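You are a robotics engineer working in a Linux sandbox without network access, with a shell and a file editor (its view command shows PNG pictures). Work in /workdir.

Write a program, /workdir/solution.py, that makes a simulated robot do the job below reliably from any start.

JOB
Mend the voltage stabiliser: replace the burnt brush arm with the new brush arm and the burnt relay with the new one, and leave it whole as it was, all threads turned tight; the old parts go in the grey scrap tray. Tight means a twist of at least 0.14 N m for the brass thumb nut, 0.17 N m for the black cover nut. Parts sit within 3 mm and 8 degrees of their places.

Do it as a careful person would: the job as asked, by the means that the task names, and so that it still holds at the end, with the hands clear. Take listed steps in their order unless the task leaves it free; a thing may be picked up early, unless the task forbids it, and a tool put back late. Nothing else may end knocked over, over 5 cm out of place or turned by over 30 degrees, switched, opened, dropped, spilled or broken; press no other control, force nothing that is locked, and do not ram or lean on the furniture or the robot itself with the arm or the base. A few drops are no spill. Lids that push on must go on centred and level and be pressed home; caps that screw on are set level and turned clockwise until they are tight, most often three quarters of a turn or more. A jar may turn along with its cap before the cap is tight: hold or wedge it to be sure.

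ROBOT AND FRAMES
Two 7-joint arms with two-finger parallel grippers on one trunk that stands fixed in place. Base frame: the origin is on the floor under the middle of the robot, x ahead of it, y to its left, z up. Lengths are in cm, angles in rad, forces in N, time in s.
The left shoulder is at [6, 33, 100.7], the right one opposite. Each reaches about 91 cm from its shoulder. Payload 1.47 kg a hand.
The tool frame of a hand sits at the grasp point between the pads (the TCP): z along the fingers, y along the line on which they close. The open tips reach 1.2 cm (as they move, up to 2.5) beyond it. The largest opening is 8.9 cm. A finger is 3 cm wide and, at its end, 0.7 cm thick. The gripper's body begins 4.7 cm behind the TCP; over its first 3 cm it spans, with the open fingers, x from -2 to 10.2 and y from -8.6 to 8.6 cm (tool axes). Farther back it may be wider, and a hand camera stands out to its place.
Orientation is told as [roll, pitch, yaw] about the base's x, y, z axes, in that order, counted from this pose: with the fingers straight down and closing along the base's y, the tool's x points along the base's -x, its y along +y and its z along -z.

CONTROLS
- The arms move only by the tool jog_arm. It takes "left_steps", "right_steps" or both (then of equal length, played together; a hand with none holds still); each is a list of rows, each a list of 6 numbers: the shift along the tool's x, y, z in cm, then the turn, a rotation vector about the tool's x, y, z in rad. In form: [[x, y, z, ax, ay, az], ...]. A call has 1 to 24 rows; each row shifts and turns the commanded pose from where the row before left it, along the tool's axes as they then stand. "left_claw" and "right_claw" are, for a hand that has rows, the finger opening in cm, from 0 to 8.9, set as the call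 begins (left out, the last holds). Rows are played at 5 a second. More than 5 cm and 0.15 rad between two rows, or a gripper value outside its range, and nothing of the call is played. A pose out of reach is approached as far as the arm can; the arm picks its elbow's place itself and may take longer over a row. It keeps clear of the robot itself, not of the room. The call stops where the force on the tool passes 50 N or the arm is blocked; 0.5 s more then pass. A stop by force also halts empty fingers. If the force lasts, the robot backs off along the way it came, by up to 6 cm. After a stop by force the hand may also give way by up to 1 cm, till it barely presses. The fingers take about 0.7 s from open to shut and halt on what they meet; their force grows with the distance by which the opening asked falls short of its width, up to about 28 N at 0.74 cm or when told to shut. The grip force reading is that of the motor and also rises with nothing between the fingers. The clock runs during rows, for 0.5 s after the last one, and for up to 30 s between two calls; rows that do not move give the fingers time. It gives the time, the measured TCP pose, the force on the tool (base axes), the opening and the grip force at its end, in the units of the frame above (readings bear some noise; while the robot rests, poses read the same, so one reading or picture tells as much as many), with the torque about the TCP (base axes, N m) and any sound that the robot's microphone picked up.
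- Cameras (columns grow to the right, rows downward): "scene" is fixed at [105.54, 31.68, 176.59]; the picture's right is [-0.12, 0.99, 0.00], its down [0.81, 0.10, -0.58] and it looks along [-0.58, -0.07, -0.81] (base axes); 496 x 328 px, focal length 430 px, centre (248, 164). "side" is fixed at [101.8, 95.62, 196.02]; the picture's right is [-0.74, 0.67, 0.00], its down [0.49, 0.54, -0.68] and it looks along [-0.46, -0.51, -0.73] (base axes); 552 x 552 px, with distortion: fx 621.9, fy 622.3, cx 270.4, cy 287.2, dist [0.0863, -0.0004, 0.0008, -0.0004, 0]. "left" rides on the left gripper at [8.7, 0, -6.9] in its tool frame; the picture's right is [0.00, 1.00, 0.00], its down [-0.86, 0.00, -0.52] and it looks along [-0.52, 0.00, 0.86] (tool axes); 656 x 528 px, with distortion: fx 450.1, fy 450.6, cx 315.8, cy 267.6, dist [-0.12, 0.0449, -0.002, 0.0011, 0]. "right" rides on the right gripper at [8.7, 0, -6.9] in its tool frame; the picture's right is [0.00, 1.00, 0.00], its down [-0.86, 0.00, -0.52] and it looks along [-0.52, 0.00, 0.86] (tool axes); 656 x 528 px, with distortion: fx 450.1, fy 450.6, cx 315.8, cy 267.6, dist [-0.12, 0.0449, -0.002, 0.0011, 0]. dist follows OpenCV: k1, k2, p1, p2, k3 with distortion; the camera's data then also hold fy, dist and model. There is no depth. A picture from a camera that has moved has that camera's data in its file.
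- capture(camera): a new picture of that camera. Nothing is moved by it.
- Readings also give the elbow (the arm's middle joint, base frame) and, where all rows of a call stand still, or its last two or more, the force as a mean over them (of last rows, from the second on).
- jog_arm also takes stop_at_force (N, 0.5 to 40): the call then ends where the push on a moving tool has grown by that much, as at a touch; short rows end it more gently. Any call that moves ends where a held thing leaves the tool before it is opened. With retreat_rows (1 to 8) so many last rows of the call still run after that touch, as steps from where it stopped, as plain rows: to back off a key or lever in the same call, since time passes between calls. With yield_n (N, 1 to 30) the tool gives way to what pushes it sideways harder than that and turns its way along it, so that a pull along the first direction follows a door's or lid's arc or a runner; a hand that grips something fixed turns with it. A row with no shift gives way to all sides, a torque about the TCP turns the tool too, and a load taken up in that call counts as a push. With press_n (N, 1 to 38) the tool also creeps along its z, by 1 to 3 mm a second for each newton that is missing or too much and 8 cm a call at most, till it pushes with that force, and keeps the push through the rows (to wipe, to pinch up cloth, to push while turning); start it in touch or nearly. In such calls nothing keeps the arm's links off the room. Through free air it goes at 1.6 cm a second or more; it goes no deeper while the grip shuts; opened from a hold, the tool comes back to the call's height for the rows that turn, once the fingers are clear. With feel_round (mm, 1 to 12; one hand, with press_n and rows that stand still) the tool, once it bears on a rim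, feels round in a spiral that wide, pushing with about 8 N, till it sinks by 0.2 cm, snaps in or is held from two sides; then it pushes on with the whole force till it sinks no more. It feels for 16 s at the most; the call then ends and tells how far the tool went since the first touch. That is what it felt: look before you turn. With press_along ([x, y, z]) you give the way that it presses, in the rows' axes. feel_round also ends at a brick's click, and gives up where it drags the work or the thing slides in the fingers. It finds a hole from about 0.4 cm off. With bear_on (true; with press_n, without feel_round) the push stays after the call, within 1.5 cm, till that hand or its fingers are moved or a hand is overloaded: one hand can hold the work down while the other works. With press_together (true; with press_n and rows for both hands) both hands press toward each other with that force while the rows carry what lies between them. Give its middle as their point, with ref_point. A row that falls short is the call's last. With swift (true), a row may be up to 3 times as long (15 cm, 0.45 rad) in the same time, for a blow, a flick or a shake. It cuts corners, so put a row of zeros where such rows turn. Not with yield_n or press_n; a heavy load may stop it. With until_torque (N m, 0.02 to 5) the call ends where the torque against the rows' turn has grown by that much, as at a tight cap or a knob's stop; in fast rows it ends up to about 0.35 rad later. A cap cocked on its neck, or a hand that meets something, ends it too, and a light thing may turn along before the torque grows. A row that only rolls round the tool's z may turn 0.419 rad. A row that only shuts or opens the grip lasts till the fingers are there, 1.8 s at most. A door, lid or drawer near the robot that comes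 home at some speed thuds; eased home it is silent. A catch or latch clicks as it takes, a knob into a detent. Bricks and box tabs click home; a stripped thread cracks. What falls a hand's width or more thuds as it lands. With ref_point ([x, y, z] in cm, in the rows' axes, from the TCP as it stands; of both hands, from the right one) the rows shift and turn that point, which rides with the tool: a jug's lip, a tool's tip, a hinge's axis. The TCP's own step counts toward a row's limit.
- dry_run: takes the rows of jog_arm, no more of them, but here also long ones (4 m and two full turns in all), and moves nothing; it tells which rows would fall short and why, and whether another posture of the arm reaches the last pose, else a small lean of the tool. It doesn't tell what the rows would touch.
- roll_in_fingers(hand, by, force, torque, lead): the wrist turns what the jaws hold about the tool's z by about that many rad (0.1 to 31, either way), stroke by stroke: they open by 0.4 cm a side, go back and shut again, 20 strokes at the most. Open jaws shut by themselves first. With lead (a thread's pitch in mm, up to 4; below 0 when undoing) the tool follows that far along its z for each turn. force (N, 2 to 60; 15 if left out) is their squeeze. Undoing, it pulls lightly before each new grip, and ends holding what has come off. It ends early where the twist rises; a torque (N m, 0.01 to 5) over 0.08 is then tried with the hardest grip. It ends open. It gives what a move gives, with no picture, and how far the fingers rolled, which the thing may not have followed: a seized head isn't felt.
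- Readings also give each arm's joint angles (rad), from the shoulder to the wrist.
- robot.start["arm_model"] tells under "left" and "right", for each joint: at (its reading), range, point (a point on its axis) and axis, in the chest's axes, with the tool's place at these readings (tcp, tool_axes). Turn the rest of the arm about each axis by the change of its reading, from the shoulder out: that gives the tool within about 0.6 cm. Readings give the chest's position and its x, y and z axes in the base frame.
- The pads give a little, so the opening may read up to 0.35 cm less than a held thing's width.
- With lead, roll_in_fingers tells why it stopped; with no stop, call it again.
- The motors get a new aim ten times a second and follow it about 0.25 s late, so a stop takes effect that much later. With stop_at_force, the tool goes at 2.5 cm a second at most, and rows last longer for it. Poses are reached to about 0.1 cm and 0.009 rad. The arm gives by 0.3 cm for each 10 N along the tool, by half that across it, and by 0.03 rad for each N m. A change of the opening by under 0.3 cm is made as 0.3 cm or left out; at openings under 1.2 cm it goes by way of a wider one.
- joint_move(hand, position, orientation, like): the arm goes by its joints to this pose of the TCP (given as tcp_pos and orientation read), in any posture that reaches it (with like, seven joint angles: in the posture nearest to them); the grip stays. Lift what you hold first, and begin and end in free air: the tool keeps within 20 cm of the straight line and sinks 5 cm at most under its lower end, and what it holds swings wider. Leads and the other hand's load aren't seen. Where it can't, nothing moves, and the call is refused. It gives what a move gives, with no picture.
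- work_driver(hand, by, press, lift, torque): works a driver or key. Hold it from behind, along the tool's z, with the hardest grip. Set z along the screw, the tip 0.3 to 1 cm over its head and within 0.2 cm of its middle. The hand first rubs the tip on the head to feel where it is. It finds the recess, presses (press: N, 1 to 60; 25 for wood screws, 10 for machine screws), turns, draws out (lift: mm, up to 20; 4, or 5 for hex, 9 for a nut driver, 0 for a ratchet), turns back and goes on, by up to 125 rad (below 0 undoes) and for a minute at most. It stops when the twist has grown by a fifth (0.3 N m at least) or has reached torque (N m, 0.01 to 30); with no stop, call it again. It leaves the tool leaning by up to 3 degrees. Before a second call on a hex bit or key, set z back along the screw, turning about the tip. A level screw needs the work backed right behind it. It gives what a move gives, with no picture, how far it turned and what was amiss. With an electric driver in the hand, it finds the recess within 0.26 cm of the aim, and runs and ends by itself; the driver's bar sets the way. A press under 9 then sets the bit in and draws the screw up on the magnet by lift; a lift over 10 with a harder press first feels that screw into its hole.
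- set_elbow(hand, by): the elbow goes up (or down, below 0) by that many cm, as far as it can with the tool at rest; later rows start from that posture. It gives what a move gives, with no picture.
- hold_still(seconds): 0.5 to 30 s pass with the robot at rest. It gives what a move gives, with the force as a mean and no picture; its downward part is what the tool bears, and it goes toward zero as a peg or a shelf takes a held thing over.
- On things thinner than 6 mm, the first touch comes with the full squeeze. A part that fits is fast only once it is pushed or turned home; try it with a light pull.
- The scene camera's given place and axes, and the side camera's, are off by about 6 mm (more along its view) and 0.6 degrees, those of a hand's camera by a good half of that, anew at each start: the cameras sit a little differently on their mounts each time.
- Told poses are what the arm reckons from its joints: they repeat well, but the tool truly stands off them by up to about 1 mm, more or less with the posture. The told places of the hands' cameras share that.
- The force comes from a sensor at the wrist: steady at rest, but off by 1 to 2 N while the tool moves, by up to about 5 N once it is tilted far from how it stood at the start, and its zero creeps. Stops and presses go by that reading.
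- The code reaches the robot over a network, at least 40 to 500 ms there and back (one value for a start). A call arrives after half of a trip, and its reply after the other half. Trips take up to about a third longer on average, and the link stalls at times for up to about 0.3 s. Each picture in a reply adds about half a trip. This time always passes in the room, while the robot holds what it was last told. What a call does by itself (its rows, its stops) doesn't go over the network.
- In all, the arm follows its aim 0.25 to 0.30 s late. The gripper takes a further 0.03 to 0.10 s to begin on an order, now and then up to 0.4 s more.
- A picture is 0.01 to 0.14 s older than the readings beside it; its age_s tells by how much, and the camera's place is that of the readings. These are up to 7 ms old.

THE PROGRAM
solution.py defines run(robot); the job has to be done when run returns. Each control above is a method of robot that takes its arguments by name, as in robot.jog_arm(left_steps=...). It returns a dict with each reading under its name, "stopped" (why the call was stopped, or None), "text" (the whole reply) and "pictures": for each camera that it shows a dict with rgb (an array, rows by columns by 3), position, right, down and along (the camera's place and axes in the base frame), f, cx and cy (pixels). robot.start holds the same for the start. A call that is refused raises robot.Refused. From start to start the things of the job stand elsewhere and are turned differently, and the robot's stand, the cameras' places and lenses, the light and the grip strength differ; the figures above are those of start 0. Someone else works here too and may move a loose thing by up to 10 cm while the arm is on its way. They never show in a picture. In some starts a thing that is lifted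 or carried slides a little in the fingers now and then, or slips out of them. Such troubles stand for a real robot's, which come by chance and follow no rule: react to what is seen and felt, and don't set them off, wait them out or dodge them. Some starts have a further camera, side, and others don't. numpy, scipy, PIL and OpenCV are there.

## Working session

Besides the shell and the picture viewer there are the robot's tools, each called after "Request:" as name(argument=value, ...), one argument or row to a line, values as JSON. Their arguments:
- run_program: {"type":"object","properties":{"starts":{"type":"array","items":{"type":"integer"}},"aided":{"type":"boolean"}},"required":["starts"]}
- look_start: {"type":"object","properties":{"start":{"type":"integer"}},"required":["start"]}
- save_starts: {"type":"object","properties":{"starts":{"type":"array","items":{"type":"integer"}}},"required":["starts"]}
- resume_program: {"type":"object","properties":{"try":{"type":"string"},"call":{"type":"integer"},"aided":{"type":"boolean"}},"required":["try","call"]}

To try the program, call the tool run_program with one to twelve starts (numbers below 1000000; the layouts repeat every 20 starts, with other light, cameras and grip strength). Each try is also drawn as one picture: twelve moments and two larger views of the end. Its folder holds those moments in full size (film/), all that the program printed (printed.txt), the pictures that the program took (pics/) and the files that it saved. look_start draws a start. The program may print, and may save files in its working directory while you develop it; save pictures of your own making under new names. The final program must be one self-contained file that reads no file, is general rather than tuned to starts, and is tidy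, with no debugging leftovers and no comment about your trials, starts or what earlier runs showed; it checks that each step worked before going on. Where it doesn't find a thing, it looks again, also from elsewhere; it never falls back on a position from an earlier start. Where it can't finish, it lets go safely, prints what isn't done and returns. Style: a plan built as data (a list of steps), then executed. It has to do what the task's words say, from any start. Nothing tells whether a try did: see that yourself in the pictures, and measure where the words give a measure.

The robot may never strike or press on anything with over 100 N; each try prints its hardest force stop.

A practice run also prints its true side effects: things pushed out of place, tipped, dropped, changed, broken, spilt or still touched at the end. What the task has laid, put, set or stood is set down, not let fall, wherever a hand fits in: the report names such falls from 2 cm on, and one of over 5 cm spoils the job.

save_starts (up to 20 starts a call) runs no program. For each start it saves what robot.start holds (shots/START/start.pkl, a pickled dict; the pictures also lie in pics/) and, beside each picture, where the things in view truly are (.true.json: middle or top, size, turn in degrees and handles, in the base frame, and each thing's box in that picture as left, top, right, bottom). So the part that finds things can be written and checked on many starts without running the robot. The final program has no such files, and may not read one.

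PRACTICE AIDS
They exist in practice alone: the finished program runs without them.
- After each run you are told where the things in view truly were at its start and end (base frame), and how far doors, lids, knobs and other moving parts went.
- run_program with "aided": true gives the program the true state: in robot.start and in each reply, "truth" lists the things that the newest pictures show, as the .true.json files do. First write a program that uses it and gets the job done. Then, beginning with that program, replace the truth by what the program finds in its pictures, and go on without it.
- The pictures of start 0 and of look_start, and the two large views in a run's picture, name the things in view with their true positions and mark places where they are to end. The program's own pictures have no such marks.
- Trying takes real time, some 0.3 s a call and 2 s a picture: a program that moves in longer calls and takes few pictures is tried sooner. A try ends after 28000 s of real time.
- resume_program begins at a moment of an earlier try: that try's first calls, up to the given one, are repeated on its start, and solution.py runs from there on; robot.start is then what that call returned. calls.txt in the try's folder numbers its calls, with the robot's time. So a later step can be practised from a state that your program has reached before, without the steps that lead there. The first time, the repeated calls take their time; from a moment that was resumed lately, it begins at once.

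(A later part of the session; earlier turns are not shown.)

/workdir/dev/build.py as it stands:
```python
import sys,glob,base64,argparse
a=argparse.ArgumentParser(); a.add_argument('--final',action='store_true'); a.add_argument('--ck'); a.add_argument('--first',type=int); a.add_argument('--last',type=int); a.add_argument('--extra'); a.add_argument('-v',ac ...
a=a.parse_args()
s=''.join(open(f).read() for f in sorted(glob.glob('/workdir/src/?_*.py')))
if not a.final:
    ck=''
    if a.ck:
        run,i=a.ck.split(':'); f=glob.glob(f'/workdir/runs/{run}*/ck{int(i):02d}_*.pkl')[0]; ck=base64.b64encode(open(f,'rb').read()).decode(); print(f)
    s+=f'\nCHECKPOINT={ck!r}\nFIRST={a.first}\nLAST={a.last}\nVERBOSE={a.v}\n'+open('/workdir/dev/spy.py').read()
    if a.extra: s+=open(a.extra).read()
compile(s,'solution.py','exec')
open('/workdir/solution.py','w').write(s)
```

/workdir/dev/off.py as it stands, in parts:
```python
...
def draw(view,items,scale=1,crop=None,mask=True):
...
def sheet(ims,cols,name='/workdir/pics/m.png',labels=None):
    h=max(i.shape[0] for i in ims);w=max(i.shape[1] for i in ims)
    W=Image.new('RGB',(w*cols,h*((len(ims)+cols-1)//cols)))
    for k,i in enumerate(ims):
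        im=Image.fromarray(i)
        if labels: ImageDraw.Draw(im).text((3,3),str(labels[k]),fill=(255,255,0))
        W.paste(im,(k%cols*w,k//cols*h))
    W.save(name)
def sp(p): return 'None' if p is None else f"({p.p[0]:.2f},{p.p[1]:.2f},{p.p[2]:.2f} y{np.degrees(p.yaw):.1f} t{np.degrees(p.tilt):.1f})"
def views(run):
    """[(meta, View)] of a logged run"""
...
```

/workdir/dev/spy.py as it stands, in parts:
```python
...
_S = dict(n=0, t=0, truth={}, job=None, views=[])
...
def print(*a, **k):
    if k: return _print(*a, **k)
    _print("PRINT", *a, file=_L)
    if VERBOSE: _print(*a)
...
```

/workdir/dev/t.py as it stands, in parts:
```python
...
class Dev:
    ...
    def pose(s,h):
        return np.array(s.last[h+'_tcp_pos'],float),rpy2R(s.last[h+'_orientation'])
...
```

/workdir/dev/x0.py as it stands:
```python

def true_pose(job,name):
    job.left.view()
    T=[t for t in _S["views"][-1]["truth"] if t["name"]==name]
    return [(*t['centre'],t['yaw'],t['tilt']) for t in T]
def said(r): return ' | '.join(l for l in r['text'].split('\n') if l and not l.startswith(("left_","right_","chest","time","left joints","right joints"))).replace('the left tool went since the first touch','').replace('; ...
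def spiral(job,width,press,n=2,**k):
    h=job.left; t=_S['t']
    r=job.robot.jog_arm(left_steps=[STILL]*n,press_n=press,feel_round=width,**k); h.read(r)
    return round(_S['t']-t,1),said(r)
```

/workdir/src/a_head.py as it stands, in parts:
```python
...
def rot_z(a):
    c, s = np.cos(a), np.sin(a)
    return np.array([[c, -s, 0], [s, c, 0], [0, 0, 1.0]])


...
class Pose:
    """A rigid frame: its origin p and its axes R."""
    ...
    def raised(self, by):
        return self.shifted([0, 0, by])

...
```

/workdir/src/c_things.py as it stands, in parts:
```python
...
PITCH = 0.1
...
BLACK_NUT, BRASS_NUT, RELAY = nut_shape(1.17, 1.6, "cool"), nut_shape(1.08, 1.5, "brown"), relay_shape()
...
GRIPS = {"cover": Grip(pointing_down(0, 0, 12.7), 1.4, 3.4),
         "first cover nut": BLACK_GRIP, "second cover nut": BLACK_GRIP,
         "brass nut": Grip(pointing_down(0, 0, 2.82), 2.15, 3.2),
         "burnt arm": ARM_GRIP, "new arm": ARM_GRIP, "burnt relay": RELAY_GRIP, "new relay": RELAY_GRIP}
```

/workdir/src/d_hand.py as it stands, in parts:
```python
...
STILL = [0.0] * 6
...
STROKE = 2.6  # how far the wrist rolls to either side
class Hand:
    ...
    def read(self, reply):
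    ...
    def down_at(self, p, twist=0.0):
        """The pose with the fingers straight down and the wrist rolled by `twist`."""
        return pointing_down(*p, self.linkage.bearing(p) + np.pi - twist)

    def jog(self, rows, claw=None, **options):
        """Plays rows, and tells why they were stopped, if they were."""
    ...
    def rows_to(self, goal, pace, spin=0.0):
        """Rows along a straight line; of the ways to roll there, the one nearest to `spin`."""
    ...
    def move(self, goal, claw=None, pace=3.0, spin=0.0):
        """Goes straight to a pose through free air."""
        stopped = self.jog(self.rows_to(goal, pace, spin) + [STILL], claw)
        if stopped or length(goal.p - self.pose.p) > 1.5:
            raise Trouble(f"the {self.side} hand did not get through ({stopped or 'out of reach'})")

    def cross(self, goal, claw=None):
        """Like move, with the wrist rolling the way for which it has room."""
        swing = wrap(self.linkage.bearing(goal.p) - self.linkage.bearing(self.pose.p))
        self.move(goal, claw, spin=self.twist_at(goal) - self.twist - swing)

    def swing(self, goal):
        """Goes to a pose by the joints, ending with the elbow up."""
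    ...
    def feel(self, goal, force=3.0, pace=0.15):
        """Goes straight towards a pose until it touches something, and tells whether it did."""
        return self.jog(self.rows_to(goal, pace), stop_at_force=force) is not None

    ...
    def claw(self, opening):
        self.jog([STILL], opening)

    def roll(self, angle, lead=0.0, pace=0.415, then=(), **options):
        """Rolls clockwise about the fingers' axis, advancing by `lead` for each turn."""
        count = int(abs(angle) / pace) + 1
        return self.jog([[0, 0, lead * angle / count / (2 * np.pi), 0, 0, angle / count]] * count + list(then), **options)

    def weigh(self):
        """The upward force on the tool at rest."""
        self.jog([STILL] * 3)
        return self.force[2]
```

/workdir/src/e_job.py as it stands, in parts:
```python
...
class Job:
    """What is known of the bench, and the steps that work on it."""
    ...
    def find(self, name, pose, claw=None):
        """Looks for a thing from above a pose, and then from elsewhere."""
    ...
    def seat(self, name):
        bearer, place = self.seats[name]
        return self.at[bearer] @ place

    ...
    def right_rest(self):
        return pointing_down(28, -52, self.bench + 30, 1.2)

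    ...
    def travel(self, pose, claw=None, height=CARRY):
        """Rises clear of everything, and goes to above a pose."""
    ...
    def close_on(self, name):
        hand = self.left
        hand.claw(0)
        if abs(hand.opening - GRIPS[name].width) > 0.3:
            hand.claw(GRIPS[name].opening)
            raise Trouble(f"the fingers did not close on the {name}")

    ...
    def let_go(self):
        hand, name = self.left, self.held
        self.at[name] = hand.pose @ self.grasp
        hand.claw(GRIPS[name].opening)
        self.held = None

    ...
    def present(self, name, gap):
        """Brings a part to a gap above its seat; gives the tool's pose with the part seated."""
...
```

```bash
cd /workdir; sed -n '/^STEP 13/,/^STEP 16/p' runs/019_start3/log.txt | grep -v match | cut -c1-250 | sed -n '8,120p'
```

```text
  #290 t570.2 jog_arm steps=1:[-0.03,-0.02,-0.01,0,0,-0.0] -> l p[58.98,47.96,78.72] F[0.4,-0.2,-0.7] Tz0.01 w3.23 q3,7=-0.26,-0.133  
  #291 t571.1 jog_arm steps=1:[0.01,0.04,0.01,0,0,-0.0] -> l p[59.06,47.9,78.74] F[0.7,0.0,-0.1] Tz0.02 w3.23 q3,7=-0.265,-0.115  
  #292 t572.1 jog_arm steps=1:[-0.03,-0.01,0.02,0,0,0.0] -> l p[59.05,47.9,78.73] F[0.7,0.0,0.0] Tz0.02 w3.23 q3,7=-0.264,-0.124  
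  #293 t573.0 jog_arm steps=1:[-0.02,-0.01,0.01,0,0,-0.0] -> l p[58.95,47.95,78.61] F[0.9,0.1,-0.4] Tz0.02 w3.23 q3,7=-0.26,-0.133  
  #294 t573.9 jog_arm steps=1:[0.02,0.03,-0.05,0,0,-0.0] -> l p[58.97,47.95,78.68] F[0.7,-0.1,-0.3] Tz0.01 w3.23 q3,7=-0.26,-0.133  
  #295 t575.1 jog_arm steps=1:[0,0,0,0,0,0.0] claw=0.0 -> l p[59.06,47.88,78.67] F[0.64,0.1,-0.23] Tz0.01 w2.13 q3,7=-0.26,-0.131  
  #296 t575.1 capture camera=left ->   
       TRUE brass thumb nut 59.1 47.9 76.8 -17.0 1
  #297 t577.1 jog_arm steps=5:[0.01,0,-1.5,0,0,0.0] -> l p[59.01,47.9,80.2] F[0.4,-0.2,-0.7] Tz0.01 w2.13 q3,7=-0.267,-0.124  
  #298 t579.4 jog_arm steps=8:[0.05,0.03,-13.69,0,0,0.0] -> l p[59.04,47.87,93.94] F[0.6,-0.1,-0.6] Tz0.01 w2.13 q3,7=-0.298,-0.068  
  #299 t583.8 jog_arm steps=18:[-12.63,-2.89,0.03,0,0,-2.33] -> l p[52.29,32.95,93.85] F[0.6,0.4,-0.7] Tz0.01 w2.13 q3,7=-0.319,2.602  
  #300 t583.8 capture camera=left ->   
       TRUE brass thumb nut 52.4 33.0 91.9 117.0 1
  #301 t585.6 jog_arm steps=4:[0.04,0.07,5.81,0,-0.01,0.0] -> l p[52.24,33.05,88.09] F[0.5,-0.3,-0.7] Tz0.01 w2.13 q3,7=-0.316,2.571  
  #302 t585.6 capture camera=left ->   
       TRUE brass thumb nut 52.3 33.0 86.2 117.0 1
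  #303 t587.5 jog_arm steps=4:[-0.05,0.03,1.05,0,0,-0.0] -> l p[52.36,32.97,87.02] F[0.6,-0.2,-0.5] Tz0.01 w2.13 q3,7=-0.312,2.557  
  #304 t588.4 jog_arm steps=1:[0.09,0.04,-0.02,-0.01,0,0.0] -> l p[52.28,33.09,87.1] F[0.5,0.4,-0.8] Tz0.01 w2.13 q3,7=-0.314,2.564  
  #305 t589.3 jog_arm steps=1:[-0.02,-0.01,0.04,0,0,0.0] -> l p[52.29,33.1,86.98] F[0.7,0.5,-1.2] Tz0.01 w2.13 q3,7=-0.314,2.562  
  #306 t590.3 jog_arm steps=1:[-0.02,-0.02,-0.04,0,0,0.0] -> l p[52.29,33.1,87.09] F[0.6,0.3,-0.7] Tz0.01 w2.13 q3,7=-0.314,2.564  
  #307 t591.2 jog_arm steps=1:[-0.02,-0.02,0.02,0,0,0.0] -> l p[52.38,33.04,87.08] F[0.7,0.3,-0.8] Tz0.01 w2.13 q3,7=-0.314,2.564  
  #308 t592.2 jog_arm steps=1:[0.04,-0.01,0.02,0,0,0.0] -> l p[52.3,33.08,87.06] F[0.7,0.3,-1.0] Tz0.01 w2.13 q3,7=-0.314,2.56  
  #309 t594.6 jog_arm steps=19:[-0.02,-0.02,1.81,0,-0.01,-0.01] stop_at_force=3 -> l p[52.31,33.04,86.31] F[0.5,0.0,-0.5] Tz0.02 w2.13 q3,7=-0.312,2.564 STOP stopped in row 9 (left hand): the force on the tool changed by as much as was asked; the com
PRINT brass nut touch [ 0.01 -0.02  1.07]
  #310 t612.5 jog_arm steps=2:[0,0,0,0,0,0.0] press_n=8 feel_round=4 -> l p[52.21,33.11,85.63] F[0.17,-0.86,6.67] Tz0.0 w2.09 q3,7=-0.305,2.527  the left tool went since the first touch: [-0.03, 0.04, -0.12]
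PRINT (17.9, ': [-0.03, 0.04, -0.12]') [-0.09  0.05  0.39]
  #311 t615.8 jog_arm steps=13:[0,0,0.08,0,0,5.13] -> l p[52.22,33.04,85.51] F[4.6,-3.5,4.3] Tz0.03 w2.09 q3,7=0.073,-2.545  
  #312 t617.4 jog_arm steps=4:[0,0,-0.25,0,0,0.0] -> l p[52.22,33.04,85.51] F[5.67,-2.99,-0.65] Tz0.01 w2.09 q3,7=0.073,-2.546  
PRINT   pull [ 5.67 -2.99 -0.65] [-0.08 -0.02  0.27]
  #313 t618.2 jog_arm steps=1:[0,0,0.25,0,0,0.0] -> l p[52.22,33.03,85.51] F[2.1,-2.9,5.1] Tz0.02 w2.09 q3,7=0.073,-2.545  
  #314 t619.8 jog_arm steps=1:[0,0,0,0,0,0.0] claw=3.2 -> l p[52.21,33.03,85.5] F[0.67,-0.04,-0.4] Tz0.01 w3.19 q3,7=0.073,-2.543  
  #315 t620.9 jog_arm steps=2:[-0.09,-0.03,-0.04,0,0,0.0] -> l p[52.0,33.32,85.15] F[0.4,-0.3,-0.1] Tz0.01 w3.19 q3,7=0.072,-2.548  
  #316 t624.2 jog_arm steps=13:[0,0,0,0,0,-5.15] -> l p[52.0,33.29,85.2] F[0.5,-0.3,-0.6] Tz0.01 w3.19 q3,7=-0.267,2.555  
  #317 t625.4 jog_arm steps=1:[0,0,0,0,0,0.0] claw=0.0 -> l p[51.98,33.25,85.19] F[-0.12,-0.94,-0.52] Tz0.01 w2.13 q3,7=-0.265,2.553  
  #318 t629.5 jog_arm steps=13:[0,0,0.08,0,0,5.15] until_torque=0.08 -> l p[52.02,32.91,85.13] F[0.7,-5.7,1.8] Tz0.01 w2.09 q3,7=0.117,-2.55  
PRINT    0 -0.11 [ 0.7 -5.7  1.8] 0.01 2.55 False
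  #319 t631.4 jog_arm steps=1:[0,0,0,0,0,0.0] claw=3.2 -> l p[52.02,32.9,85.12] F[0.79,0.02,-0.33] Tz0.01 w3.19 q3,7=0.115,-2.552  
  #320 t634.8 jog_arm steps=13:[0,0,0,0,0,-5.15] -> l p[52.02,33.33,85.02] F[0.8,0.5,-0.8] Tz0.0 w3.19 q3,7=-0.239,2.555  
  #321 t635.9 jog_arm steps=1:[0,0,0,0,0,0.0] claw=0.0 -> l p[51.99,33.22,85.09] F[-0.15,-1.17,0.45] Tz-0.01 w2.17 q3,7=-0.237,2.552  
  #322 t637.1 jog_arm steps=13:[0,0,0.08,0,0,5.15] until_torque=0.08 -> l p[52.09,33.31,85.06] F[-0.3,-0.8,-0.3] Tz0.0 w2.17 q3,7=-0.197,2.051 STOP stopped in row 3 (left hand): the torque grew by the amount asked; the commanded pose is now the measu
PRINT    1 -0.18 [-0.3 -0.8 -0.3] 0.0 -2.05 True
  #323 t638.2 jog_arm steps=2:[0,0,0,0,0,0.0] -> l p[52.09,33.31,85.06] F[0.16,-0.32,-0.33] Tz0.01 w2.17 q3,7=-0.199,2.051  
  #324 t639.1 jog_arm steps=1:[0,0,0,0,0,0.06] -> l p[52.1,33.32,85.06] F[0.8,0.0,-0.4] Tz0.02 w2.17 q3,7=-0.194,1.998  
  #325 t640.2 jog_arm steps=2:[0,0,0,0,0,0.0] -> l p[52.1,33.32,85.06] F[1.0,0.09,-0.38] Tz0.01 w2.17 q3,7=-0.194,1.998  
  #326 t641.1 jog_arm steps=1:[0,0,0,0,0,0.06] -> l p[52.12,33.32,85.06] F[1.0,0.4,-0.2] Tz0.03 w2.17 q3,7=-0.19,1.936  
  #327 t642.2 jog_arm steps=2:[0,0,0,0,0,0.0] -> l p[52.12,33.32,85.06] F[1.05,0.24,-0.03] Tz0.01 w2.17 q3,7=-0.19,1.936  
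  #328 t643.1 jog_arm steps=1:[0,0,0,0,0,0.06] -> l p[52.14,33.33,85.06] F[1.2,0.5,-0.1] Tz0.02 w2.17 q3,7=-0.185,1.873  
  #329 t644.2 jog_arm steps=2:[0,0,0,0,0,0.0] -> l p[52.14,33.33,85.06] F[1.49,0.53,-0.17] Tz0.01 w2.17 q3,7=-0.185,1.873  
  #330 t645.1 jog_arm steps=1:[0,0,0,0,0,0.06] -> l p[52.17,33.33,85.07] F[1.4,0.4,-0.4] Tz0.02 w2.17 q3,7=-0.182,1.813  
  #331 t646.2 jog_arm steps=2:[0,0,0,0,0,0.0] -> l p[52.17,33.33,85.07] F[1.41,0.41,-0.45] Tz0.0 w2.17 q3,7=-0.182,1.813  
  #332 t647.1 jog_arm steps=1:[0,0,0,0,0,0.06] -> l p[52.19,33.33,85.07] F[0.8,0.3,-0.4] Tz0.02 w2.17 q3,7=-0.176,1.754  
  #333 t648.3 jog_arm steps=2:[0,0,0,0,0,0.0] -> l p[52.19,33.33,85.07] F[1.16,0.36,-0.49] Tz0.0 w2.17 q3,7=-0.176,1.754  
  #334 t649.2 jog_arm steps=1:[0,0,0,0,0,0.06] -> l p[52.2,33.33,85.07] F[4.7,0.7,-0.5] Tz0.04 w2.17 q3,7=-0.173,1.693  
  #335 t650.3 jog_arm steps=2:[0,0,0,0,0,0.0] -> l p[52.2,33.34,85.07] F[4.75,0.55,-0.43] Tz0.02 w2.17 q3,7=-0.171,1.691  
  #336 t651.3 jog_arm steps=1:[0,0,0,0,0,0.06] -> l p[52.22,33.34,85.07] F[5.1,0.7,-0.2] Tz0.04 w2.17 q3,7=-0.168,1.634  
  #337 t652.4 jog_arm steps=2:[0,0,0,0,0,0.0] -> l p[52.22,33.34,85.07] F[4.86,0.62,-0.31] Tz0.03 w2.17 q3,7=-0.168,1.634  
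  #338 t653.3 jog_arm steps=1:[0,0,0,0,0,0.06] -> l p[52.22,33.35,85.08] F[4.8,0.6,-0.4] Tz0.04 w2.17 q3,7=-0.162,1.573  
  #339 t654.4 jog_arm steps=2:[0,0,0,0,0,0.0] -> l p[52.22,33.35,85.08] F[4.96,0.61,-0.41] Tz0.03 w2.13 q3,7=-0.162,1.571  
  #340 t655.3 jog_arm steps=1:[0,0,0,0,0,0.06] -> l p[52.24,33.35,85.08] F[5.1,0.8,-0.4] Tz0.04 w2.13 q3,7=-0.159,1.511  
  #341 t656.4 jog_arm steps=2:[0,0,0,0,0,0.0] -> l p[52.24,33.35,85.08] F[5.19,0.68,-0.44] Tz0.01 w2.13 q3,7=-0.159,1.51  
  #342 t657.3 jog_arm steps=1:[0,0,0,0,0,0.06] -> l p[52.25,33.35,85.08] F[5.3,0.9,-0.6] Tz0.05 w2.13 q3,7=-0.154,1.454  
  #343 t658.4 jog_arm steps=2:[0,0,0,0,0,0.0] -> l p[52.26,33.35,85.08] F[4.82,0.96,-0.67] Tz0.01 w2.13 q3,7=-0.154,1.45  
  #344 t659.3 jog_arm steps=1:[0,0,0,0,0,0.06] -> l p[52.27,33.35,85.08] F[5.1,1.2,-0.3] Tz0.04 w2.13 q3,7=-0.15,1.398  
  #345 t660.5 jog_arm steps=2:[0,0,0,0,0,0.0] -> l p[52.27,33.35,85.08] F[4.93,1.35,-0.27] Tz0.01 w2.13 q3,7=-0.15,1.396  
  #346 t661.4 jog_arm steps=1:[0,0,0,0,0,0.06] -> l p[52.32,33.34,85.08] F[5.2,1.2,-0.5] Tz0.04 w2.13 q3,7=-0.147,1.339  
  #347 t662.5 jog_arm steps=2:[0,0,0,0,0,0.0] -> l p[52.32,33.34,85.08] F[5.32,0.92,-0.38] Tz0.02 w2.13 q3,7=-0.145,1.339  
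  #348 t663.4 jog_arm steps=1:[0,0,0,0,0,0.06] -> l p[52.34,33.33,85.08] F[5.5,1.1,-0.2] Tz0.04 w2.13 q3,7=-0.141,1.276  
  #349 t664.5 jog_arm steps=2:[0,0,0,0,0,0.0] -> l p[52.34,33.33,85.08] F[5.43,0.9,-0.32] Tz0.01 w2.13 q3,7=-0.141,1.276  
  #350 t665.4 jog_arm steps=1:[0,0,0,0,0,0.06] -> l p[52.35,33.33,85.08] F[7.2,0.0,-0.2] Tz0.04 w2.13 q3,7=-0.136,1.218  
PRINT   tq [((-2.05), 0.01), ((-2.0), 0.01), ((-1.94), 0.01), ((-1.87), 0.01), ((-1.81), 0.0), ((-1.75), 0.0), ((-1.69), 0.02), ((-1.63), 0.03), ((-1.57), 0.03), ((-1.51), 0.01), ((-1.45), 0.01), ((-1.4), 0.01), ((-1.34), 0.02), ((-1.28), 0.01)]
  #351 t667.0 jog_arm steps=1:[0,0,0,0,0,0.0] claw=3.2 -> l p[52.35,33.32,85.07] F[0.87,0.16,-0.21] Tz0.0 w3.19 q3,7=-0.136,1.218  
  #352 t667.0 capture camera=left ->   
       TRUE new brush arm 51.8 31.5 81.8 -107.0 1
       TRUE brass thumb nut 52.3 33.1 83.7 175.0 0
       TRUE burnt relay 49.4 26.2 80.6 -104.0 0
PRINT [(52.3, 33.1, 83.7, 175.0, 0)]
STEP 14 ('hold_chassis',) call 352 t667.0 bench 75.89 mount [-0.0949, -0.0124, -0.7329, -0.004, -0.0011, -0.0035]
  #353 t669.1 jog_arm steps=6:[-0.12,0.02,-8.82,0,0,0.0] -> l p[52.09,33.37,93.91] F[0.5,0.2,-0.2] Tz0.0 w3.19 q3,7=-0.138,1.243  
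  #354 t671.9 jog_arm steps=10:[-0.1,0.4,0.02,0.01,0.01,1.26] -> l p[52.26,32.94,93.92] F[0.4,0.2,-0.4] Tz0.0 w3.19 q3,7=-0.122,-0.005  
  #355 t673.5 jog_arm steps=1:[0,0,0,0,0,0.0] claw=0.0 -> r p[27.79,-51.99,105.99] F[0.8,-0.08,0.46] Tz0.01 w0.0 q3,7=0.169,1.108  
  #356 t677.8 joint_move  -> r p[42.34,24.31,95.51] F[1.2,-1.7,2.0] Tz0.27 w0.0 q3,7=0.03,0.433  
  #357 t680.3 jog_arm steps=5:[0.1,-6.79,3.93,0,0,0.0] -> r p[42.24,24.49,87.66] F[0.9,-1.6,2.2] Tz0.23 w0.0 q3,7=0.023,0.682  
  #358 t681.2 jog_arm steps=1:[-0.11,0,0,0,0,-0.0] -> r p[42.34,24.43,87.67] F[1.0,-1.6,2.1] Tz0.24 w0.0 q3,7=0.021,0.684  
  #359 t682.5 jog_arm steps=3:[0,0,0,0,0,0.0] -> r p[42.32,24.44,87.68] F[0.93,-1.59,2.17] Tz0.23 w0.0 q3,7=0.021,0.684  
  #360 t685.5 jog_arm steps=15:[-0.04,-1.95,1.07,0,0,-0.0] stop_at_force=4 -> r p[42.27,24.39,86.49] F[0.8,-1.7,2.7] Tz0.24 w0.0 q3,7=0.023,0.717 STOP stopped in row 12 (right hand): the force on the tool changed by as much as was asked; the commande
  #361 t688.2 jog_arm steps=10:[0,0,0,0,0,0.0] press_n=22 press_along=[5.551115123125783e-17, -0.8679203628474033, 0.49670337602520037] bear_on=True -> r p[42.26,24.44,86.45] F[-3.96,-8.35,18.91] Tz0.13 w0.0 q3,7=0.023,0.752  
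PRINT hold 2.17 [-3.96 -8.35 18.91] [-0.03  0.05 -0.01] 
STEP 15 ('pull_relay',) call 361 t688.2 bench 75.89 mount [-0.0949, -0.0124, -0.7329, -0.004, -0.0011, -0.0035]
  #362 t689.9 jog_arm steps=4:[-2.32,7.07,0.05,0,0,0.24] claw=3.8 -> l p[49.39,26.02,93.9] F[0.7,0.0,-0.2] Tz0.01 w3.8 q3,7=-0.04,-0.075  
  #363 t689.9 capture camera=left ->   
  #364 t692.0 jog_arm steps=4:[-0.09,-0.01,8.31,0,0,0.0] -> l p[49.24,26.04,85.6] F[0.4,0.3,0.0] Tz0.01 w3.8 q3,7=-0.038,-0.08  
  #365 t692.0 capture camera=left ->   
  #366 t694.1 jog_arm steps=6:[0.06,-0.02,2.81,0,0,0.0] stop_at_force=6 -> l p[49.29,26.02,82.73] F[0.8,0.2,-0.3] Tz0.02 w3.8 q3,7=-0.037,-0.084  
PRINT False
  #367 t695.4 jog_arm steps=3:[0,0,0,0,0,0.0] -> l p[49.32,26.02,82.77] F[0.69,0.27,-0.44] Tz0.02 w3.8 q3,7=-0.037,-0.084  
  #368 t696.5 jog_arm steps=1:[0,0,0,0,0,0.0] claw=0.0 -> l p[49.33,26.13,82.83] F[1.14,2.03,-0.16] Tz0.02 w2.81 q3,7=-0.038,-0.08  
  #369 t698.0 jog_arm steps=4:[0,0,-0.2,0,0,0.0] -> l p[49.33,26.12,82.83] F[2.15,2.95,-3.02] Tz0.02 w2.81 q3,7=-0.038,-0.079  
  #370 t699.6 jog_arm steps=4:[0,0,-0.2,0,0,0.0] -> l p[49.32,26.12,82.83] F[4.04,2.64,-7.18] Tz0.01 w2.81 q3,7=-0.038,-0.079  
  #371 t701.2 jog_arm steps=4:[0,0,-0.2,0,0,0.0] -> l p[49.32,26.12,82.83] F[6.17,2.26,-11.44] Tz0.01 w2.81 q3,7=-0.038,-0.079  
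  #372 t702.7 jog_arm steps=4:[0,0,-0.2,0,0,0.0] -> l p[49.31,26.12,82.83] F[8.33,1.91,-15.75] Tz0.01 w2.81 q3,7=-0.037,-0.079  
  #373 t704.2 jog_arm steps=4:[0,0,-0.2,0,0,0.0] -> l p[49.3,26.14,82.9] F[9.43,1.63,-18.43] Tz-0.01 w2.81 q3,7=-0.037,-0.079  
  #374 t705.7 jog_arm steps=4:[0,0,-0.2,0,0,0.0] -> l p[49.3,26.15,82.91] F[10.61,0.11,-21.63] Tz-0.02 w2.81 q3,7=-0.037,-0.082  
  #375 t707.2 jog_arm steps=4:[0,0,-0.2,0,0,0.0] -> l p[49.39,26.01,84.11] F[9.15,1.46,-18.15] Tz0.0 w2.81 q3,7=-0.037,-0.079  heard: pop
  #376 t708.7 jog_arm steps=4:[0,0,-0.2,0,0,0.0] -> l p[49.32,26.01,84.35] F[0.61,0.21,-0.64] Tz0.01 w2.81 q3,7=-0.037,-0.08  
  #377 t708.7 capture camera=left ->   
       TRUE brass thumb nut 52.3 33.1 83.7 174.0 0
       TRUE burnt relay 49.3 26.0 82.1 -104.0 0
  #378 t708.7 capture camera=left ->   
PRINT pull ['0.00 -2.6 R22', '0.00 -6.7 R22', '0.00 -11.0 R22', '0.00 -15.3 R22', '0.07 -18.0 R22', '0.08 -21.2 R22', '1.28 -17.7 R21', '1.52 -0.2 R22'] [(49.3, 26.0, 82.1, -104.0, 0)] [(51.3, 30.6, 81.1, -104.0, 0)]
STEP 16 ('release_chassis',) call 378 t708.7 bench 75.89 mount [-0.0949, -0.0124, -0.7329, -0.004, -0.0011, -0.0035]
```

View /workdir/runs/019_start3/film/11_715s.png

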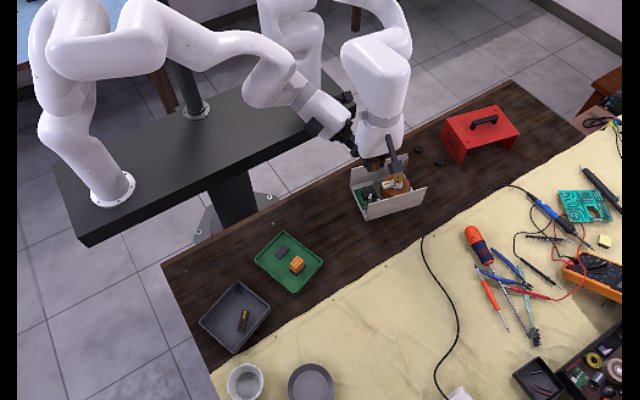

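```bash
cd /workdir; cat > dev/x2.py <<'EOF'
exec_later=None
def _release(job):
    h=job.right
    job.travel(job.left.pose)
    h.jog(h.rows_to(h.pose.raised(10),1.5)+[STILL]); h.swing(job.right_rest())
def tq_curve(job,limit,step=0.06,n=16):
    h=job.left; out=[]
    for k in range(n):
        r=job.robot.jog_arm(left_steps=[[0,0,0,0,0,step]]+[STILL]*2); h.read(r); out.append(f"{h.twist:.2f}:{h.torque[2]:.2f}{said(r)}")
        if abs(h.torque[2])>limit: break
    print('  tq',' '.join(out))
def rif(job,**k):
    h=job.left; t=_S['t']; r=job.robot.roll_in_fingers(hand="left",**k); h.read(r); print('  rif',k,round(_S['t']-t),said(r),h.pose.p,round(h.twist,2),h.opening)
def _brass(job):
    h=job.left; name="brass nut"
    job.at[name]=job.seat(name)
    goal=h.down_at(job.seat(name).p+[0,0,3.0],0)
    job.find("chassis",goal,3.2); goal=h.down_at(job.seat(name).p+[0,0,3.0],0)
    h.move(goal.raised(2.8)); h.feel(goal,6,0.5); print('brass',true_pose(job,"brass thumb nut"))
    rif(job,by=31,force=28,torque=0.2,lead=1); print(true_pose(job,"brass thumb nut"),true_pose(job,"new brush arm"))
    h.claw(0); tq_curve(job,0.3); print(true_pose(job,"brass thumb nut")); h.claw(3.2)
def _fit_relay(job):
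    _brass(job)
    h,name=job.left,"new relay"
    goal=job.present(name,1.6); rest=h.weigh()
    for dx,dy,dyaw in ((0,0,np.pi),(0.25,0,0),(0,0.25,0),(0,0,0.1),(0,0,0)):
        g=Pose(goal.p+[dx,dy,0],rot_z(dyaw)@goal.R)
        h.cross(g.raised(1.5)); h.feel(g.raised(-0.3),3,0.1); p=h.pose.p-goal.p
        s=spiral(job,4,8) if dx or dy else ''
        print('relay',dx,dy,round(dyaw,2),p,h.pose.p-goal.p,s,true_pose(job,"new relay"))
        if dyaw==np.pi: h.jog([STILL]*8,press_n=20); print('  pressed',h.pose.p-goal.p,h.force)
        if dx or dy or dyaw: h.jog([[0,0,-0.2,0,0,0]]*8,stop_at_force=12); print('  out',h.pose.p-goal.p,h.force)
    out=[]
    for k in range(14):
        out.append(f"{h.pose.p[2]-goal.p[2]:.2f} {h.weigh()-rest:.1f}")
        if h.force[2]-rest>36: break
        r=job.robot.jog_arm(left_steps=[[0,0,0.15,0,0,0]]); h.read(r); out.append(said(r))
    print(out,true_pose(job,"new relay")); job.let_go(); job.at[name]=job.seat(name)
def _screw_on(job,name):
    h=job.left
    goal=job.present(name,1.8)
    h.feel(goal,3,0.1); print(name,'touch',h.pose.p-goal.p)
    if h.pose.p[2]-goal.p[2]>0.8: print(spiral(job,4,8),h.pose.p-goal.p)
    h.roll(STROKE-h.twist,PITCH); h.jog([[0,0,-0.5,0,0,0]]+[STILL]*3); print('  pull',h.force,h.pose.p-goal.p); h.jog([[0,0,0.3,0,0,0]])
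    for k in range(12):
        h.claw(GRIPS[name].opening)
        if name=="second cover nut":
            h.roll(-h.twist); rif(job,by=31,force=28,torque=0.25,lead=1); print(true_pose(job,"black cover nut"))
            if k>=1: h.claw(0); break
            continue
        h.roll(-STROKE-h.twist); job.close_on(name)
        stopped=h.roll(STROKE-h.twist,PITCH,0.415,until_torque=0.1,then=[])
        t1=h.torque[2]; h.jog([STILL]*2)
        print("  ",k,round(h.pose.p[2]-goal.p[2],2),h.force,t1,h.torque[2],round(h.twist,2),bool(stopped))
        if stopped and abs(h.torque[2])>0.06: break
    tq_curve(job,0.3 if name[0]=='f' else 1.0,n=24)
    job.let_go(); job.at[name]=job.seat(name); print(true_pose(job,"black cover nut"))
Job.release_chassis,Job.screw_on,Job.fit_relay=_release,_screw_on,_fit_relay
EOF
cat dev/x0.py dev/x2.py > /tmp/x.py; python dev/build.py --ck 019_start3:16 --extra /tmp/x.py -v
```

```text
/workdir/runs/019_start3/ck16_378.pkl
```

Request:
resume_program(
  try="runs/019_start3",
  call=378,
  aided=true,
)

```text
start 3: the program ran to its end; ended at 966 s after 119 calls; force stops 0; side effects: none; picture: runs/020_start3/film.png
truly, at the start (base frame, cm): voltage stabiliser middle [51.3, 30.6, 81.1], turned -104.0 degrees; new brush arm middle [51.3, -3.2, 77.6], turned -72.0 degrees; red steel cover middle [51.3, 30.6, 82.4], turned -104.0 degrees; new relay middle [57.0, -1.2, 78.9], turned -72.0 degrees; black cover nut middle [53.5, 22.9, 85.8], turned -104.0 degrees; black cover nut middle [49.1, 38.4, 85.8], turned -104.0 degrees; scrap top [59.5, -19.5, 76.4], turned -70.0 degrees; green spares tray middle [54.1, -2.1, 76.8], turned -72.0 degrees; grey scrap tray middle [59.5, -19.5, 77.4], turned -70.0 degrees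; large screwdriver middle [86.0, 38.5, 77.1], turned -15.0 degrees; soldering iron cord middle [77.1, 33.5, 76.7]; iron temperature wheel middle [77.4, 64.6, 77.9], turned to 25.0 degrees (shut -125.0, open 125.0)
truly, at the end (base frame, cm): voltage stabiliser middle [51.3, 30.6, 81.1], turned -104.0 degrees; new brush arm middle [51.8, 31.5, 81.8], turned -107.0 degrees; red steel cover middle [51.1, 65.0, 81.6], turned -104.0 degrees; new relay middle [52.9, 25.2, 78.3], turned -81.0 degrees; brass thumb nut middle [52.3, 33.1, 83.4], turned 153.0 degrees; black cover nut middle [44.1, 49.0, 76.8], turned -17.0 degrees; black cover nut middle [51.1, 51.0, 76.8], turned -12.0 degrees; burnt brush arm middle [61.4, -18.5, 77.0], turned 136.0 degrees; burnt relay middle [56.8, -19.1, 77.4], turned -134.0 degrees; scrap top [59.5, -19.5, 76.4], turned -70.0 degrees; green spares tray middle [54.2, -2.2, 76.8], turned -72.0 degrees; soldering iron cord middle [77.1, 33.5, 76.7]; large screwdriver middle [86.0, 38.5, 77.1], turned -15.0 degrees; nipper handle middle [86.6, 39.0, 77.8], turned to 29.8 degrees (shut 0.0, open 30.0); small screwdriver middle [88.3, 34.2, 76.7], turned -18.0 degrees; wire nippers middle [85.8, 43.7, 76.7], turned 5.0 degrees
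truly, parts that move: iron temperature wheel turns from -125 (shut) to 125 (open) degrees: 25 at the start, 25 to 25 on the way, 25 at the end; nipper handle turns from 0 (shut) to 30 (open) degrees: 29.8 at the start, 29.8 to 29.8 on the way, 29.8 at the end; tweezer leaf turns from 0 (shut) to 3 (open) degrees: 3.2 at the start, 3.2 to 3.2 on the way, 3.2 at the end
brass [(52.3, 33.1, 83.7, 174.0, 0)]
  rif {'by': 31, 'force': 28, 'torque': 0.2, 'lead': 1} 62 fingers rolled: 18.326 | strokes: 7 [52.27 33.05 85.22] 2.62 3.19
[(52.3, 33.1, 83.4, -153.0, 0)] [(51.8, 31.5, 81.8, -107.0, 1)]
  tq 2.68:0.00 2.73:0.00 2.80:0.02 2.85:0.01 2.91:0.01 2.97:0.02 3.02:-0.01 3.06:0.01 3.05:0.01 3.05:0.01 3.05:0.02 3.05:0.01 3.05:0.01 3.05:0.01 3.05:0.01 3.05:0.00
[(52.3, 33.1, 83.4, 153.0, 0)]
relay 0 0 3.14 [0.03 0.05 0.69] [0.03 0.05 0.69]  [(49.1, 25.8, 81.3, 76.0, 0)]
  pressed [0.16 0.02 0.69] [-5.3   1.75 17.53]
  out [0.11 0.05 0.69] [ 1.2 -0.6  0.2]
relay 0.25 0 0 [0.27 0.04 0.68] [0.12 0.46 0.52] (17.3, ': [-0.2, 0.42, -0.16]') [(49.3, 26.1, 81.1, -104.0, 1)]
  out [0.01 0.46 1.68] [ 1.2  0.  -0.4]
relay 0 0.25 0 [-0.04  0.3   0.69] [0.15 0.51 0.56] (7.0, ': [0.13, 0.23, -0.12] |  it sank and bears again, or is held from two sides') [(49.3, 26.2, 81.1, -104.0, 1)]
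  out [0.15 0.62 2.13] [ 1.1 -0.1 -0.4]
relay 0 0 0.1 [-0.04 -0.07  0.7 ] [-0.04 -0.07  0.7 ]  [(49.2, 25.6, 81.3, -99.0, 0)]
  out [-0.02 -0.07  2.27] [ 1.4 -0.2 -0.7]
relay 0 0 0 [0.04 0.02 0.72] [0.04 0.02 0.72]  [(49.3, 25.7, 81.3, -105.0, 0)]
['0.72 0.9', '', '0.72 3.4', '', '0.72 7.7', '', '0.71 9.7', '', '0.71 13.1', '', '0.71 15.1', '', '0.71 19.4', '', '0.69 21.1', '', '0.69 24.9', '', '0.71 26.2', '', '0.70 30.0', '', '0.64 31.0', '', '0.60 31.9', '', '0.55 32.7', ''] [(49.7, 25.6, 81.3, -105.0, 6)]
FAILED fit_cover [] Trouble('the left hand did not get through (out of reach)')
calls 497 time 965.6
```

```bash
cd /workdir; grep -n -E "roll_in|TRUE|STEP|match|PRINT" runs/020_start3/log.txt | cut -c1-330 | sed -n '1,90p'
```

```text
1:STEP 16 ('release_chassis',) call 378 t0 bench 75.89 mount [-0.0949, -0.0124, -0.7329, -0.004, -0.0011, -0.0035]
5:STEP 17 ('scrap', 'burnt relay') call 381 t716.7 bench 75.89 mount [-0.0949, -0.0124, -0.7329, -0.004, -0.0011, -0.0035]
9:       TRUE voltage stabiliser 51.3 30.6 81.1 -104.0 0
10:       TRUE new brush arm 51.8 31.5 81.8 -107.0 1
11:       TRUE red steel cover 51.1 65.0 81.6 -104.0 0
12:       TRUE new relay 57.0 -1.2 78.9 -72.0 0
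13:       TRUE brass thumb nut 52.3 33.1 83.7 174.0 0
14:       TRUE black cover nut 44.1 49.0 76.8 -17.0 0
15:       TRUE black cover nut 51.1 51.0 76.8 -12.0 0
16:       TRUE burnt brush arm 61.4 -18.5 77.0 136.0 9
17:       TRUE burnt relay 58.4 -20.6 91.7 -135.0 15
18:       TRUE grey scrap tray 59.5 -19.5 77.4 -70.0 0
19:       TRUE green spares tray 54.1 -2.1 76.8 -72.0 0
20:     match scrap tray n5 (59.48,-19.55,75.89 y109.9 t0.0) -> (59.47,-19.58,75.89 y110.0 t0.0) g0.97
27:STEP 18 ('fit_relay',) call 390 t733.0 bench 75.89 mount [-0.0949, -0.0124, -0.7329, -0.004, -0.0011, -0.0035]
31:       TRUE burnt relay 56.8 -19.1 77.4 -134.0 90
32:     match chassis n5 (51.21,30.53,75.89 y-103.6 t0.0) -> (51.23,30.54,75.89 y-103.8 t0.0) g0.71
36:PRINT brass [(52.3, 33.1, 83.7, 174.0, 0)]
37:  #397 t804.8 roll_in_fingers by=31 force=28 torque=0.2 lead=1 -> l p[52.27,33.05,85.22] F[0.91,0.38,-0.16] Tz0.01 w3.19 q3,7=0.164,-2.62  fingers rolled: 18.326 | strokes: 7
38:PRINT   rif {'by': 31, 'force': 28, 'torque': 0.2, 'lead': 1} 62 fingers rolled: 18.326 | strokes: 7 [52.27 33.05 85.22] 2.62 3.19
40:       TRUE brass thumb nut 52.3 33.1 83.4 -153.0 0
42:PRINT [(52.3, 33.1, 83.4, -153.0, 0)] [(51.8, 31.5, 81.8, -107.0, 1)]
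60:PRINT   tq 2.68:0.00 2.73:0.00 2.80:0.02 2.85:0.01 2.91:0.01 2.97:0.02 3.02:-0.01 3.06:0.01 3.05:0.01 3.05:0.01 3.05:0.02 3.05:0.01 3.05:0.01 3.05:0.01 3.05:0.01 3.05:0.00
62:       TRUE brass thumb nut 52.3 33.1 83.4 153.0 0
63:PRINT [(52.3, 33.1, 83.4, 153.0, 0)]
69:     match burnt relay n5 (56.96,-1.14,77.59 y-72.3 t0.0) -> (56.95,-1.32,77.59 y-72.6 t0.0) g0.99
72:     match burnt relay n5 (56.95,-1.32,77.59 y-72.6 t0.0) -> (56.94,-1.34,77.59 y-73.1 t0.0) g0.79
81:       TRUE new relay 57.0 -1.3 79.0 -73.0 0
82:       TRUE green spares tray 54.2 -2.2 76.8 -72.0 0
83:     match burnt relay n5 (56.94,-1.34,77.59 y-73.1 t0.0) -> (56.88,-1.18,77.59 y-72.5 t0.0) g0.54
88:       TRUE new relay 49.2 25.7 91.6 -104.0 0
89:     match chassis n5 (51.23,30.54,75.89 y-103.8 t0.0) -> (51.21,30.52,75.89 y-103.8 t0.0) g0.64
90:     match chassis n9 (51.23,30.54,75.89 y-103.8 t0.0) -> (51.21,30.52,75.89 y-103.8 t0.0) g0.64
91:     match chassis n5 (51.21,30.52,75.89 y-103.8 t0.0) -> (51.21,30.52,75.89 y-103.8 t0.0) g0.64
94:       TRUE new relay 49.3 25.6 83.1 -104.0 0
95:     match burnt relay n1 (49.25,25.80,81.75 y-103.9 t0.1) -> (49.17,25.73,81.63 y-103.9 t2.8) g0.80
96:     match chassis n5 (51.21,30.52,75.89 y-103.8 t0.0) -> (51.17,30.53,75.89 y-103.7 t0.0) g0.60
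105:       TRUE new relay 49.1 25.8 81.3 76.0 0
106:PRINT relay 0 0 3.14 [0.03 0.05 0.69] [0.03 0.05 0.69]  [(49.1, 25.8, 81.3, 76.0, 0)]
108:PRINT   pressed [0.16 0.02 0.69] [-5.3   1.75 17.53]
110:PRINT   out [0.11 0.05 0.69] [ 1.2 -0.6  0.2]
115:       TRUE new relay 49.3 26.1 81.1 -104.0 1
116:PRINT relay 0.25 0 0 [0.27 0.04 0.68] [0.12 0.46 0.52] (17.3, ': [-0.2, 0.42, -0.16]') [(49.3, 26.1, 81.1, -104.0, 1)]
118:PRINT   out [0.01 0.46 1.68] [ 1.2  0.  -0.4]
123:       TRUE new relay 49.3 26.2 81.1 -104.0 1
124:PRINT relay 0 0.25 0 [-0.04  0.3   0.69] [0.15 0.51 0.56] (7.0, ': [0.13, 0.23, -0.12] |  it sank and bears again, or is held from two sides') [(49.3, 26.2, 81.1, -104.0, 1)]
126:PRINT   out [0.15 0.62 2.13] [ 1.1 -0.1 -0.4]
130:       TRUE new relay 49.2 25.6 81.3 -99.0 0
131:PRINT relay 0 0 0.1 [-0.04 -0.07  0.7 ] [-0.04 -0.07  0.7 ]  [(49.2, 25.6, 81.3, -99.0, 0)]
133:PRINT   out [-0.02 -0.07  2.27] [ 1.4 -0.2 -0.7]
137:       TRUE new relay 49.3 25.7 81.3 -105.0 0
138:PRINT relay 0 0 0 [0.04 0.02 0.72] [0.04 0.02 0.72]  [(49.3, 25.7, 81.3, -105.0, 0)]
168:       TRUE new relay 49.7 25.6 81.3 -105.0 6
169:PRINT ['0.72 0.9', '', '0.72 3.4', '', '0.72 7.7', '', '0.71 9.7', '', '0.71 13.1', '', '0.71 15.1', '', '0.71 19.4', '', '0.69 21.1', '', '0.69 24.9', '', '0.71 26.2', '', '0.70 30.0', '', '0.64 31.0', '', '0.60 31.9', '', '0.55 32.7', ''] [(49.7, 25.6, 81.3, -105.0, 6)]
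171:STEP 19 ('fit_cover',) call 495 t962.4 bench 75.89 mount [-0.0949, -0.0124, -0.7329, -0.004, -0.0011, -0.0035]
```

```bash
cd /workdir; sed -n '64,104p' runs/020_start3/log.txt | cut -c1-200 | grep -v "steps=1:\[[-0-9]"; python - <<'EOF'
exec(open('/workdir/dev/off.py').read())
V=views('020_start3')
ims=[];L=[]
for v in V:
    if v.m['n'] in range(415,445):
        p=v.m['at']['new relay'] if not v.m['held'] else v.tool@v.m['grasp']
        print(v.m['n'],sp(v.tool),sp(p),v.m['opening'])
        ims.append(draw(v,[(RELAY.edges,p)],1,340,mask=False)); L.append(v.m['n'])
sheet(ims[:8],4,labels=L)
EOF
```

```text
  #419 t831.0 jog_arm steps=6:[0.08,-0.09,-8.63,0,0,0.0] -> l p[52.19,33.1,93.88] F[1.1,0.2,-0.3] Tz0.01 w3.19 q3,7=1.672,-3.06  
  #420 t836.8 jog_arm steps=24:[15.36,-8.37,0.07,0,0,-3.47] claw=6.0 -> l p[56.41,2.65,93.96] F[1.1,-0.1,-0.2] Tz0.01 w6.0 q3,7=0.752,0.651  
  #421 t838.2 jog_arm steps=4:[0.45,3.79,0,0,0,-0.43] claw=6.0 -> l p[56.89,-1.22,93.91] F[1.1,0.1,-0.1] Tz0.01 w6.0 q3,7=0.644,1.112  
  #422 t838.2 capture camera=left ->   
     match burnt relay n5 (56.96,-1.14,77.59 y-72.3 t0.0) -> (56.95,-1.32,77.59 y-72.6 t0.0) g0.99
  #423 t840.2 jog_arm steps=5:[0.02,0.13,9.92,0,0,0.0] claw=3.8 -> l p[56.96,-1.25,83.99] F[1.2,0.3,-0.2] Tz0.01 w3.8 q3,7=0.616,1.159  
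  #424 t840.2 capture camera=left ->   
     match burnt relay n5 (56.95,-1.32,77.59 y-72.6 t0.0) -> (56.94,-1.34,77.59 y-73.1 t0.0) g0.79
  #425 t842.4 jog_arm steps=6:[-0.05,0.08,2.8,0,0,0.0] stop_at_force=6 -> l p[56.94,-1.37,81.19] F[1.0,-0.2,0.1] Tz0.02 w3.8 q3,7=0.59,1.173  
  #432 t848.2 capture camera=left ->   
       TRUE new relay 57.0 -1.3 79.0 -73.0 0
       TRUE green spares tray 54.2 -2.2 76.8 -72.0 0
     match burnt relay n5 (56.94,-1.34,77.59 y-73.1 t0.0) -> (56.88,-1.18,77.59 y-72.5 t0.0) g0.54
  #433 t850.2 jog_arm steps=5:[0,0,-1.5,0,0,0.0] -> l p[56.92,-1.33,82.67] F[1.1,0.1,-0.4] Tz0.0 w2.81 q3,7=0.599,1.154  
  #434 t852.3 jog_arm steps=7:[0.02,0,-11.22,0,0,0.0] -> l p[56.97,-1.36,93.9] F[1.1,0.1,-0.7] Tz0.01 w2.81 q3,7=0.634,1.093  
  #435 t855.2 jog_arm steps=11:[-6.5,-27.05,0.07,-0.01,0,0.55] -> l p[49.04,25.7,93.81] F[1.0,-0.2,-0.9] Tz0.01 w2.81 q3,7=0.632,-0.136  
  #436 t855.2 capture camera=left ->   
       TRUE new relay 49.2 25.7 91.6 -104.0 0
     match chassis n5 (51.23,30.54,75.89 y-103.8 t0.0) -> (51.21,30.52,75.89 y-103.8 t0.0) g0.64
     match chassis n9 (51.23,30.54,75.89 y-103.8 t0.0) -> (51.21,30.52,75.89 y-103.8 t0.0) g0.64
     match chassis n5 (51.21,30.52,75.89 y-103.8 t0.0) -> (51.21,30.52,75.89 y-103.8 t0.0) g0.64
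  #437 t857.7 jog_arm steps=6:[0.1,-0.03,8.4,0,0,0.01] -> l p[49.16,25.65,85.4] F[1.3,0.0,-0.6] Tz0.01 w2.81 q3,7=0.63,-0.045  
  #438 t857.7 capture camera=left ->   
       TRUE new relay 49.3 25.6 83.1 -104.0 0
     match burnt relay n1 (49.25,25.80,81.75 y-103.9 t0.1) -> (49.17,25.73,81.63 y-103.9 t2.8) g0.80
     match chassis n5 (51.21,30.52,75.89 y-103.8 t0.0) -> (51.17,30.53,75.89 y-103.7 t0.0) g0.60
  #439 t859.4 jog_arm steps=3:[-0.05,-0.04,0.99,0,0,-0.0] -> l p[49.15,25.72,84.43] F[0.9,0.1,-0.7] Tz0.01 w2.81 q3,7=0.625,-0.03  
  #443 t863.5 jog_arm steps=3:[0,0,0,0,0,0.0] -> l p[49.13,25.68,84.37] F[1.01,-0.03,-0.65] Tz0.01 w2.81 q3,7=0.623,-0.021  
  #444 t869.1 jog_arm steps=23:[0.01,-0.01,0.06,0,0,-3.14] -> l p[49.17,25.75,84.41] F[1.2,-0.1,-0.5] Tz0.01 w2.81 q3,7=0.075,3.067  
  #445 t872.2 jog_arm steps=19:[0.03,-0.07,1.9,0,0,0.01] stop_at_force=3 -> l p[49.15,25.75,83.5] F[1.2,-0.3,0.2] Tz0.01 w2.81 q3,7=0.075,3.067 STOP stopped in row 12 (left hand): the force on the too
  #446 t872.2 capture camera=left ->   
417 (52.37,33.04,85.23 y154.1 t179.5) (56.96,-1.14,77.59 y-72.3 t0.0) 2.09
422 (56.92,-1.42,93.89 y17.6 t179.9) (56.96,-1.14,77.59 y-72.3 t0.0) 6.0
424 (56.96,-1.46,83.97 y17.1 t179.9) (56.95,-1.32,77.59 y-72.6 t0.0) 3.8
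432 (56.95,-1.55,81.21 y16.6 t179.9) (56.94,-1.34,77.59 y-73.1 t0.0) 2.81
436 (49.01,25.48,93.77 y-14.3 t179.8) (49.15,25.84,90.15 y-103.4 t0.1) 2.81
438 (49.11,25.45,85.37 y-14.8 t179.8) (49.25,25.80,81.75 y-103.9 t0.1) 2.81
```

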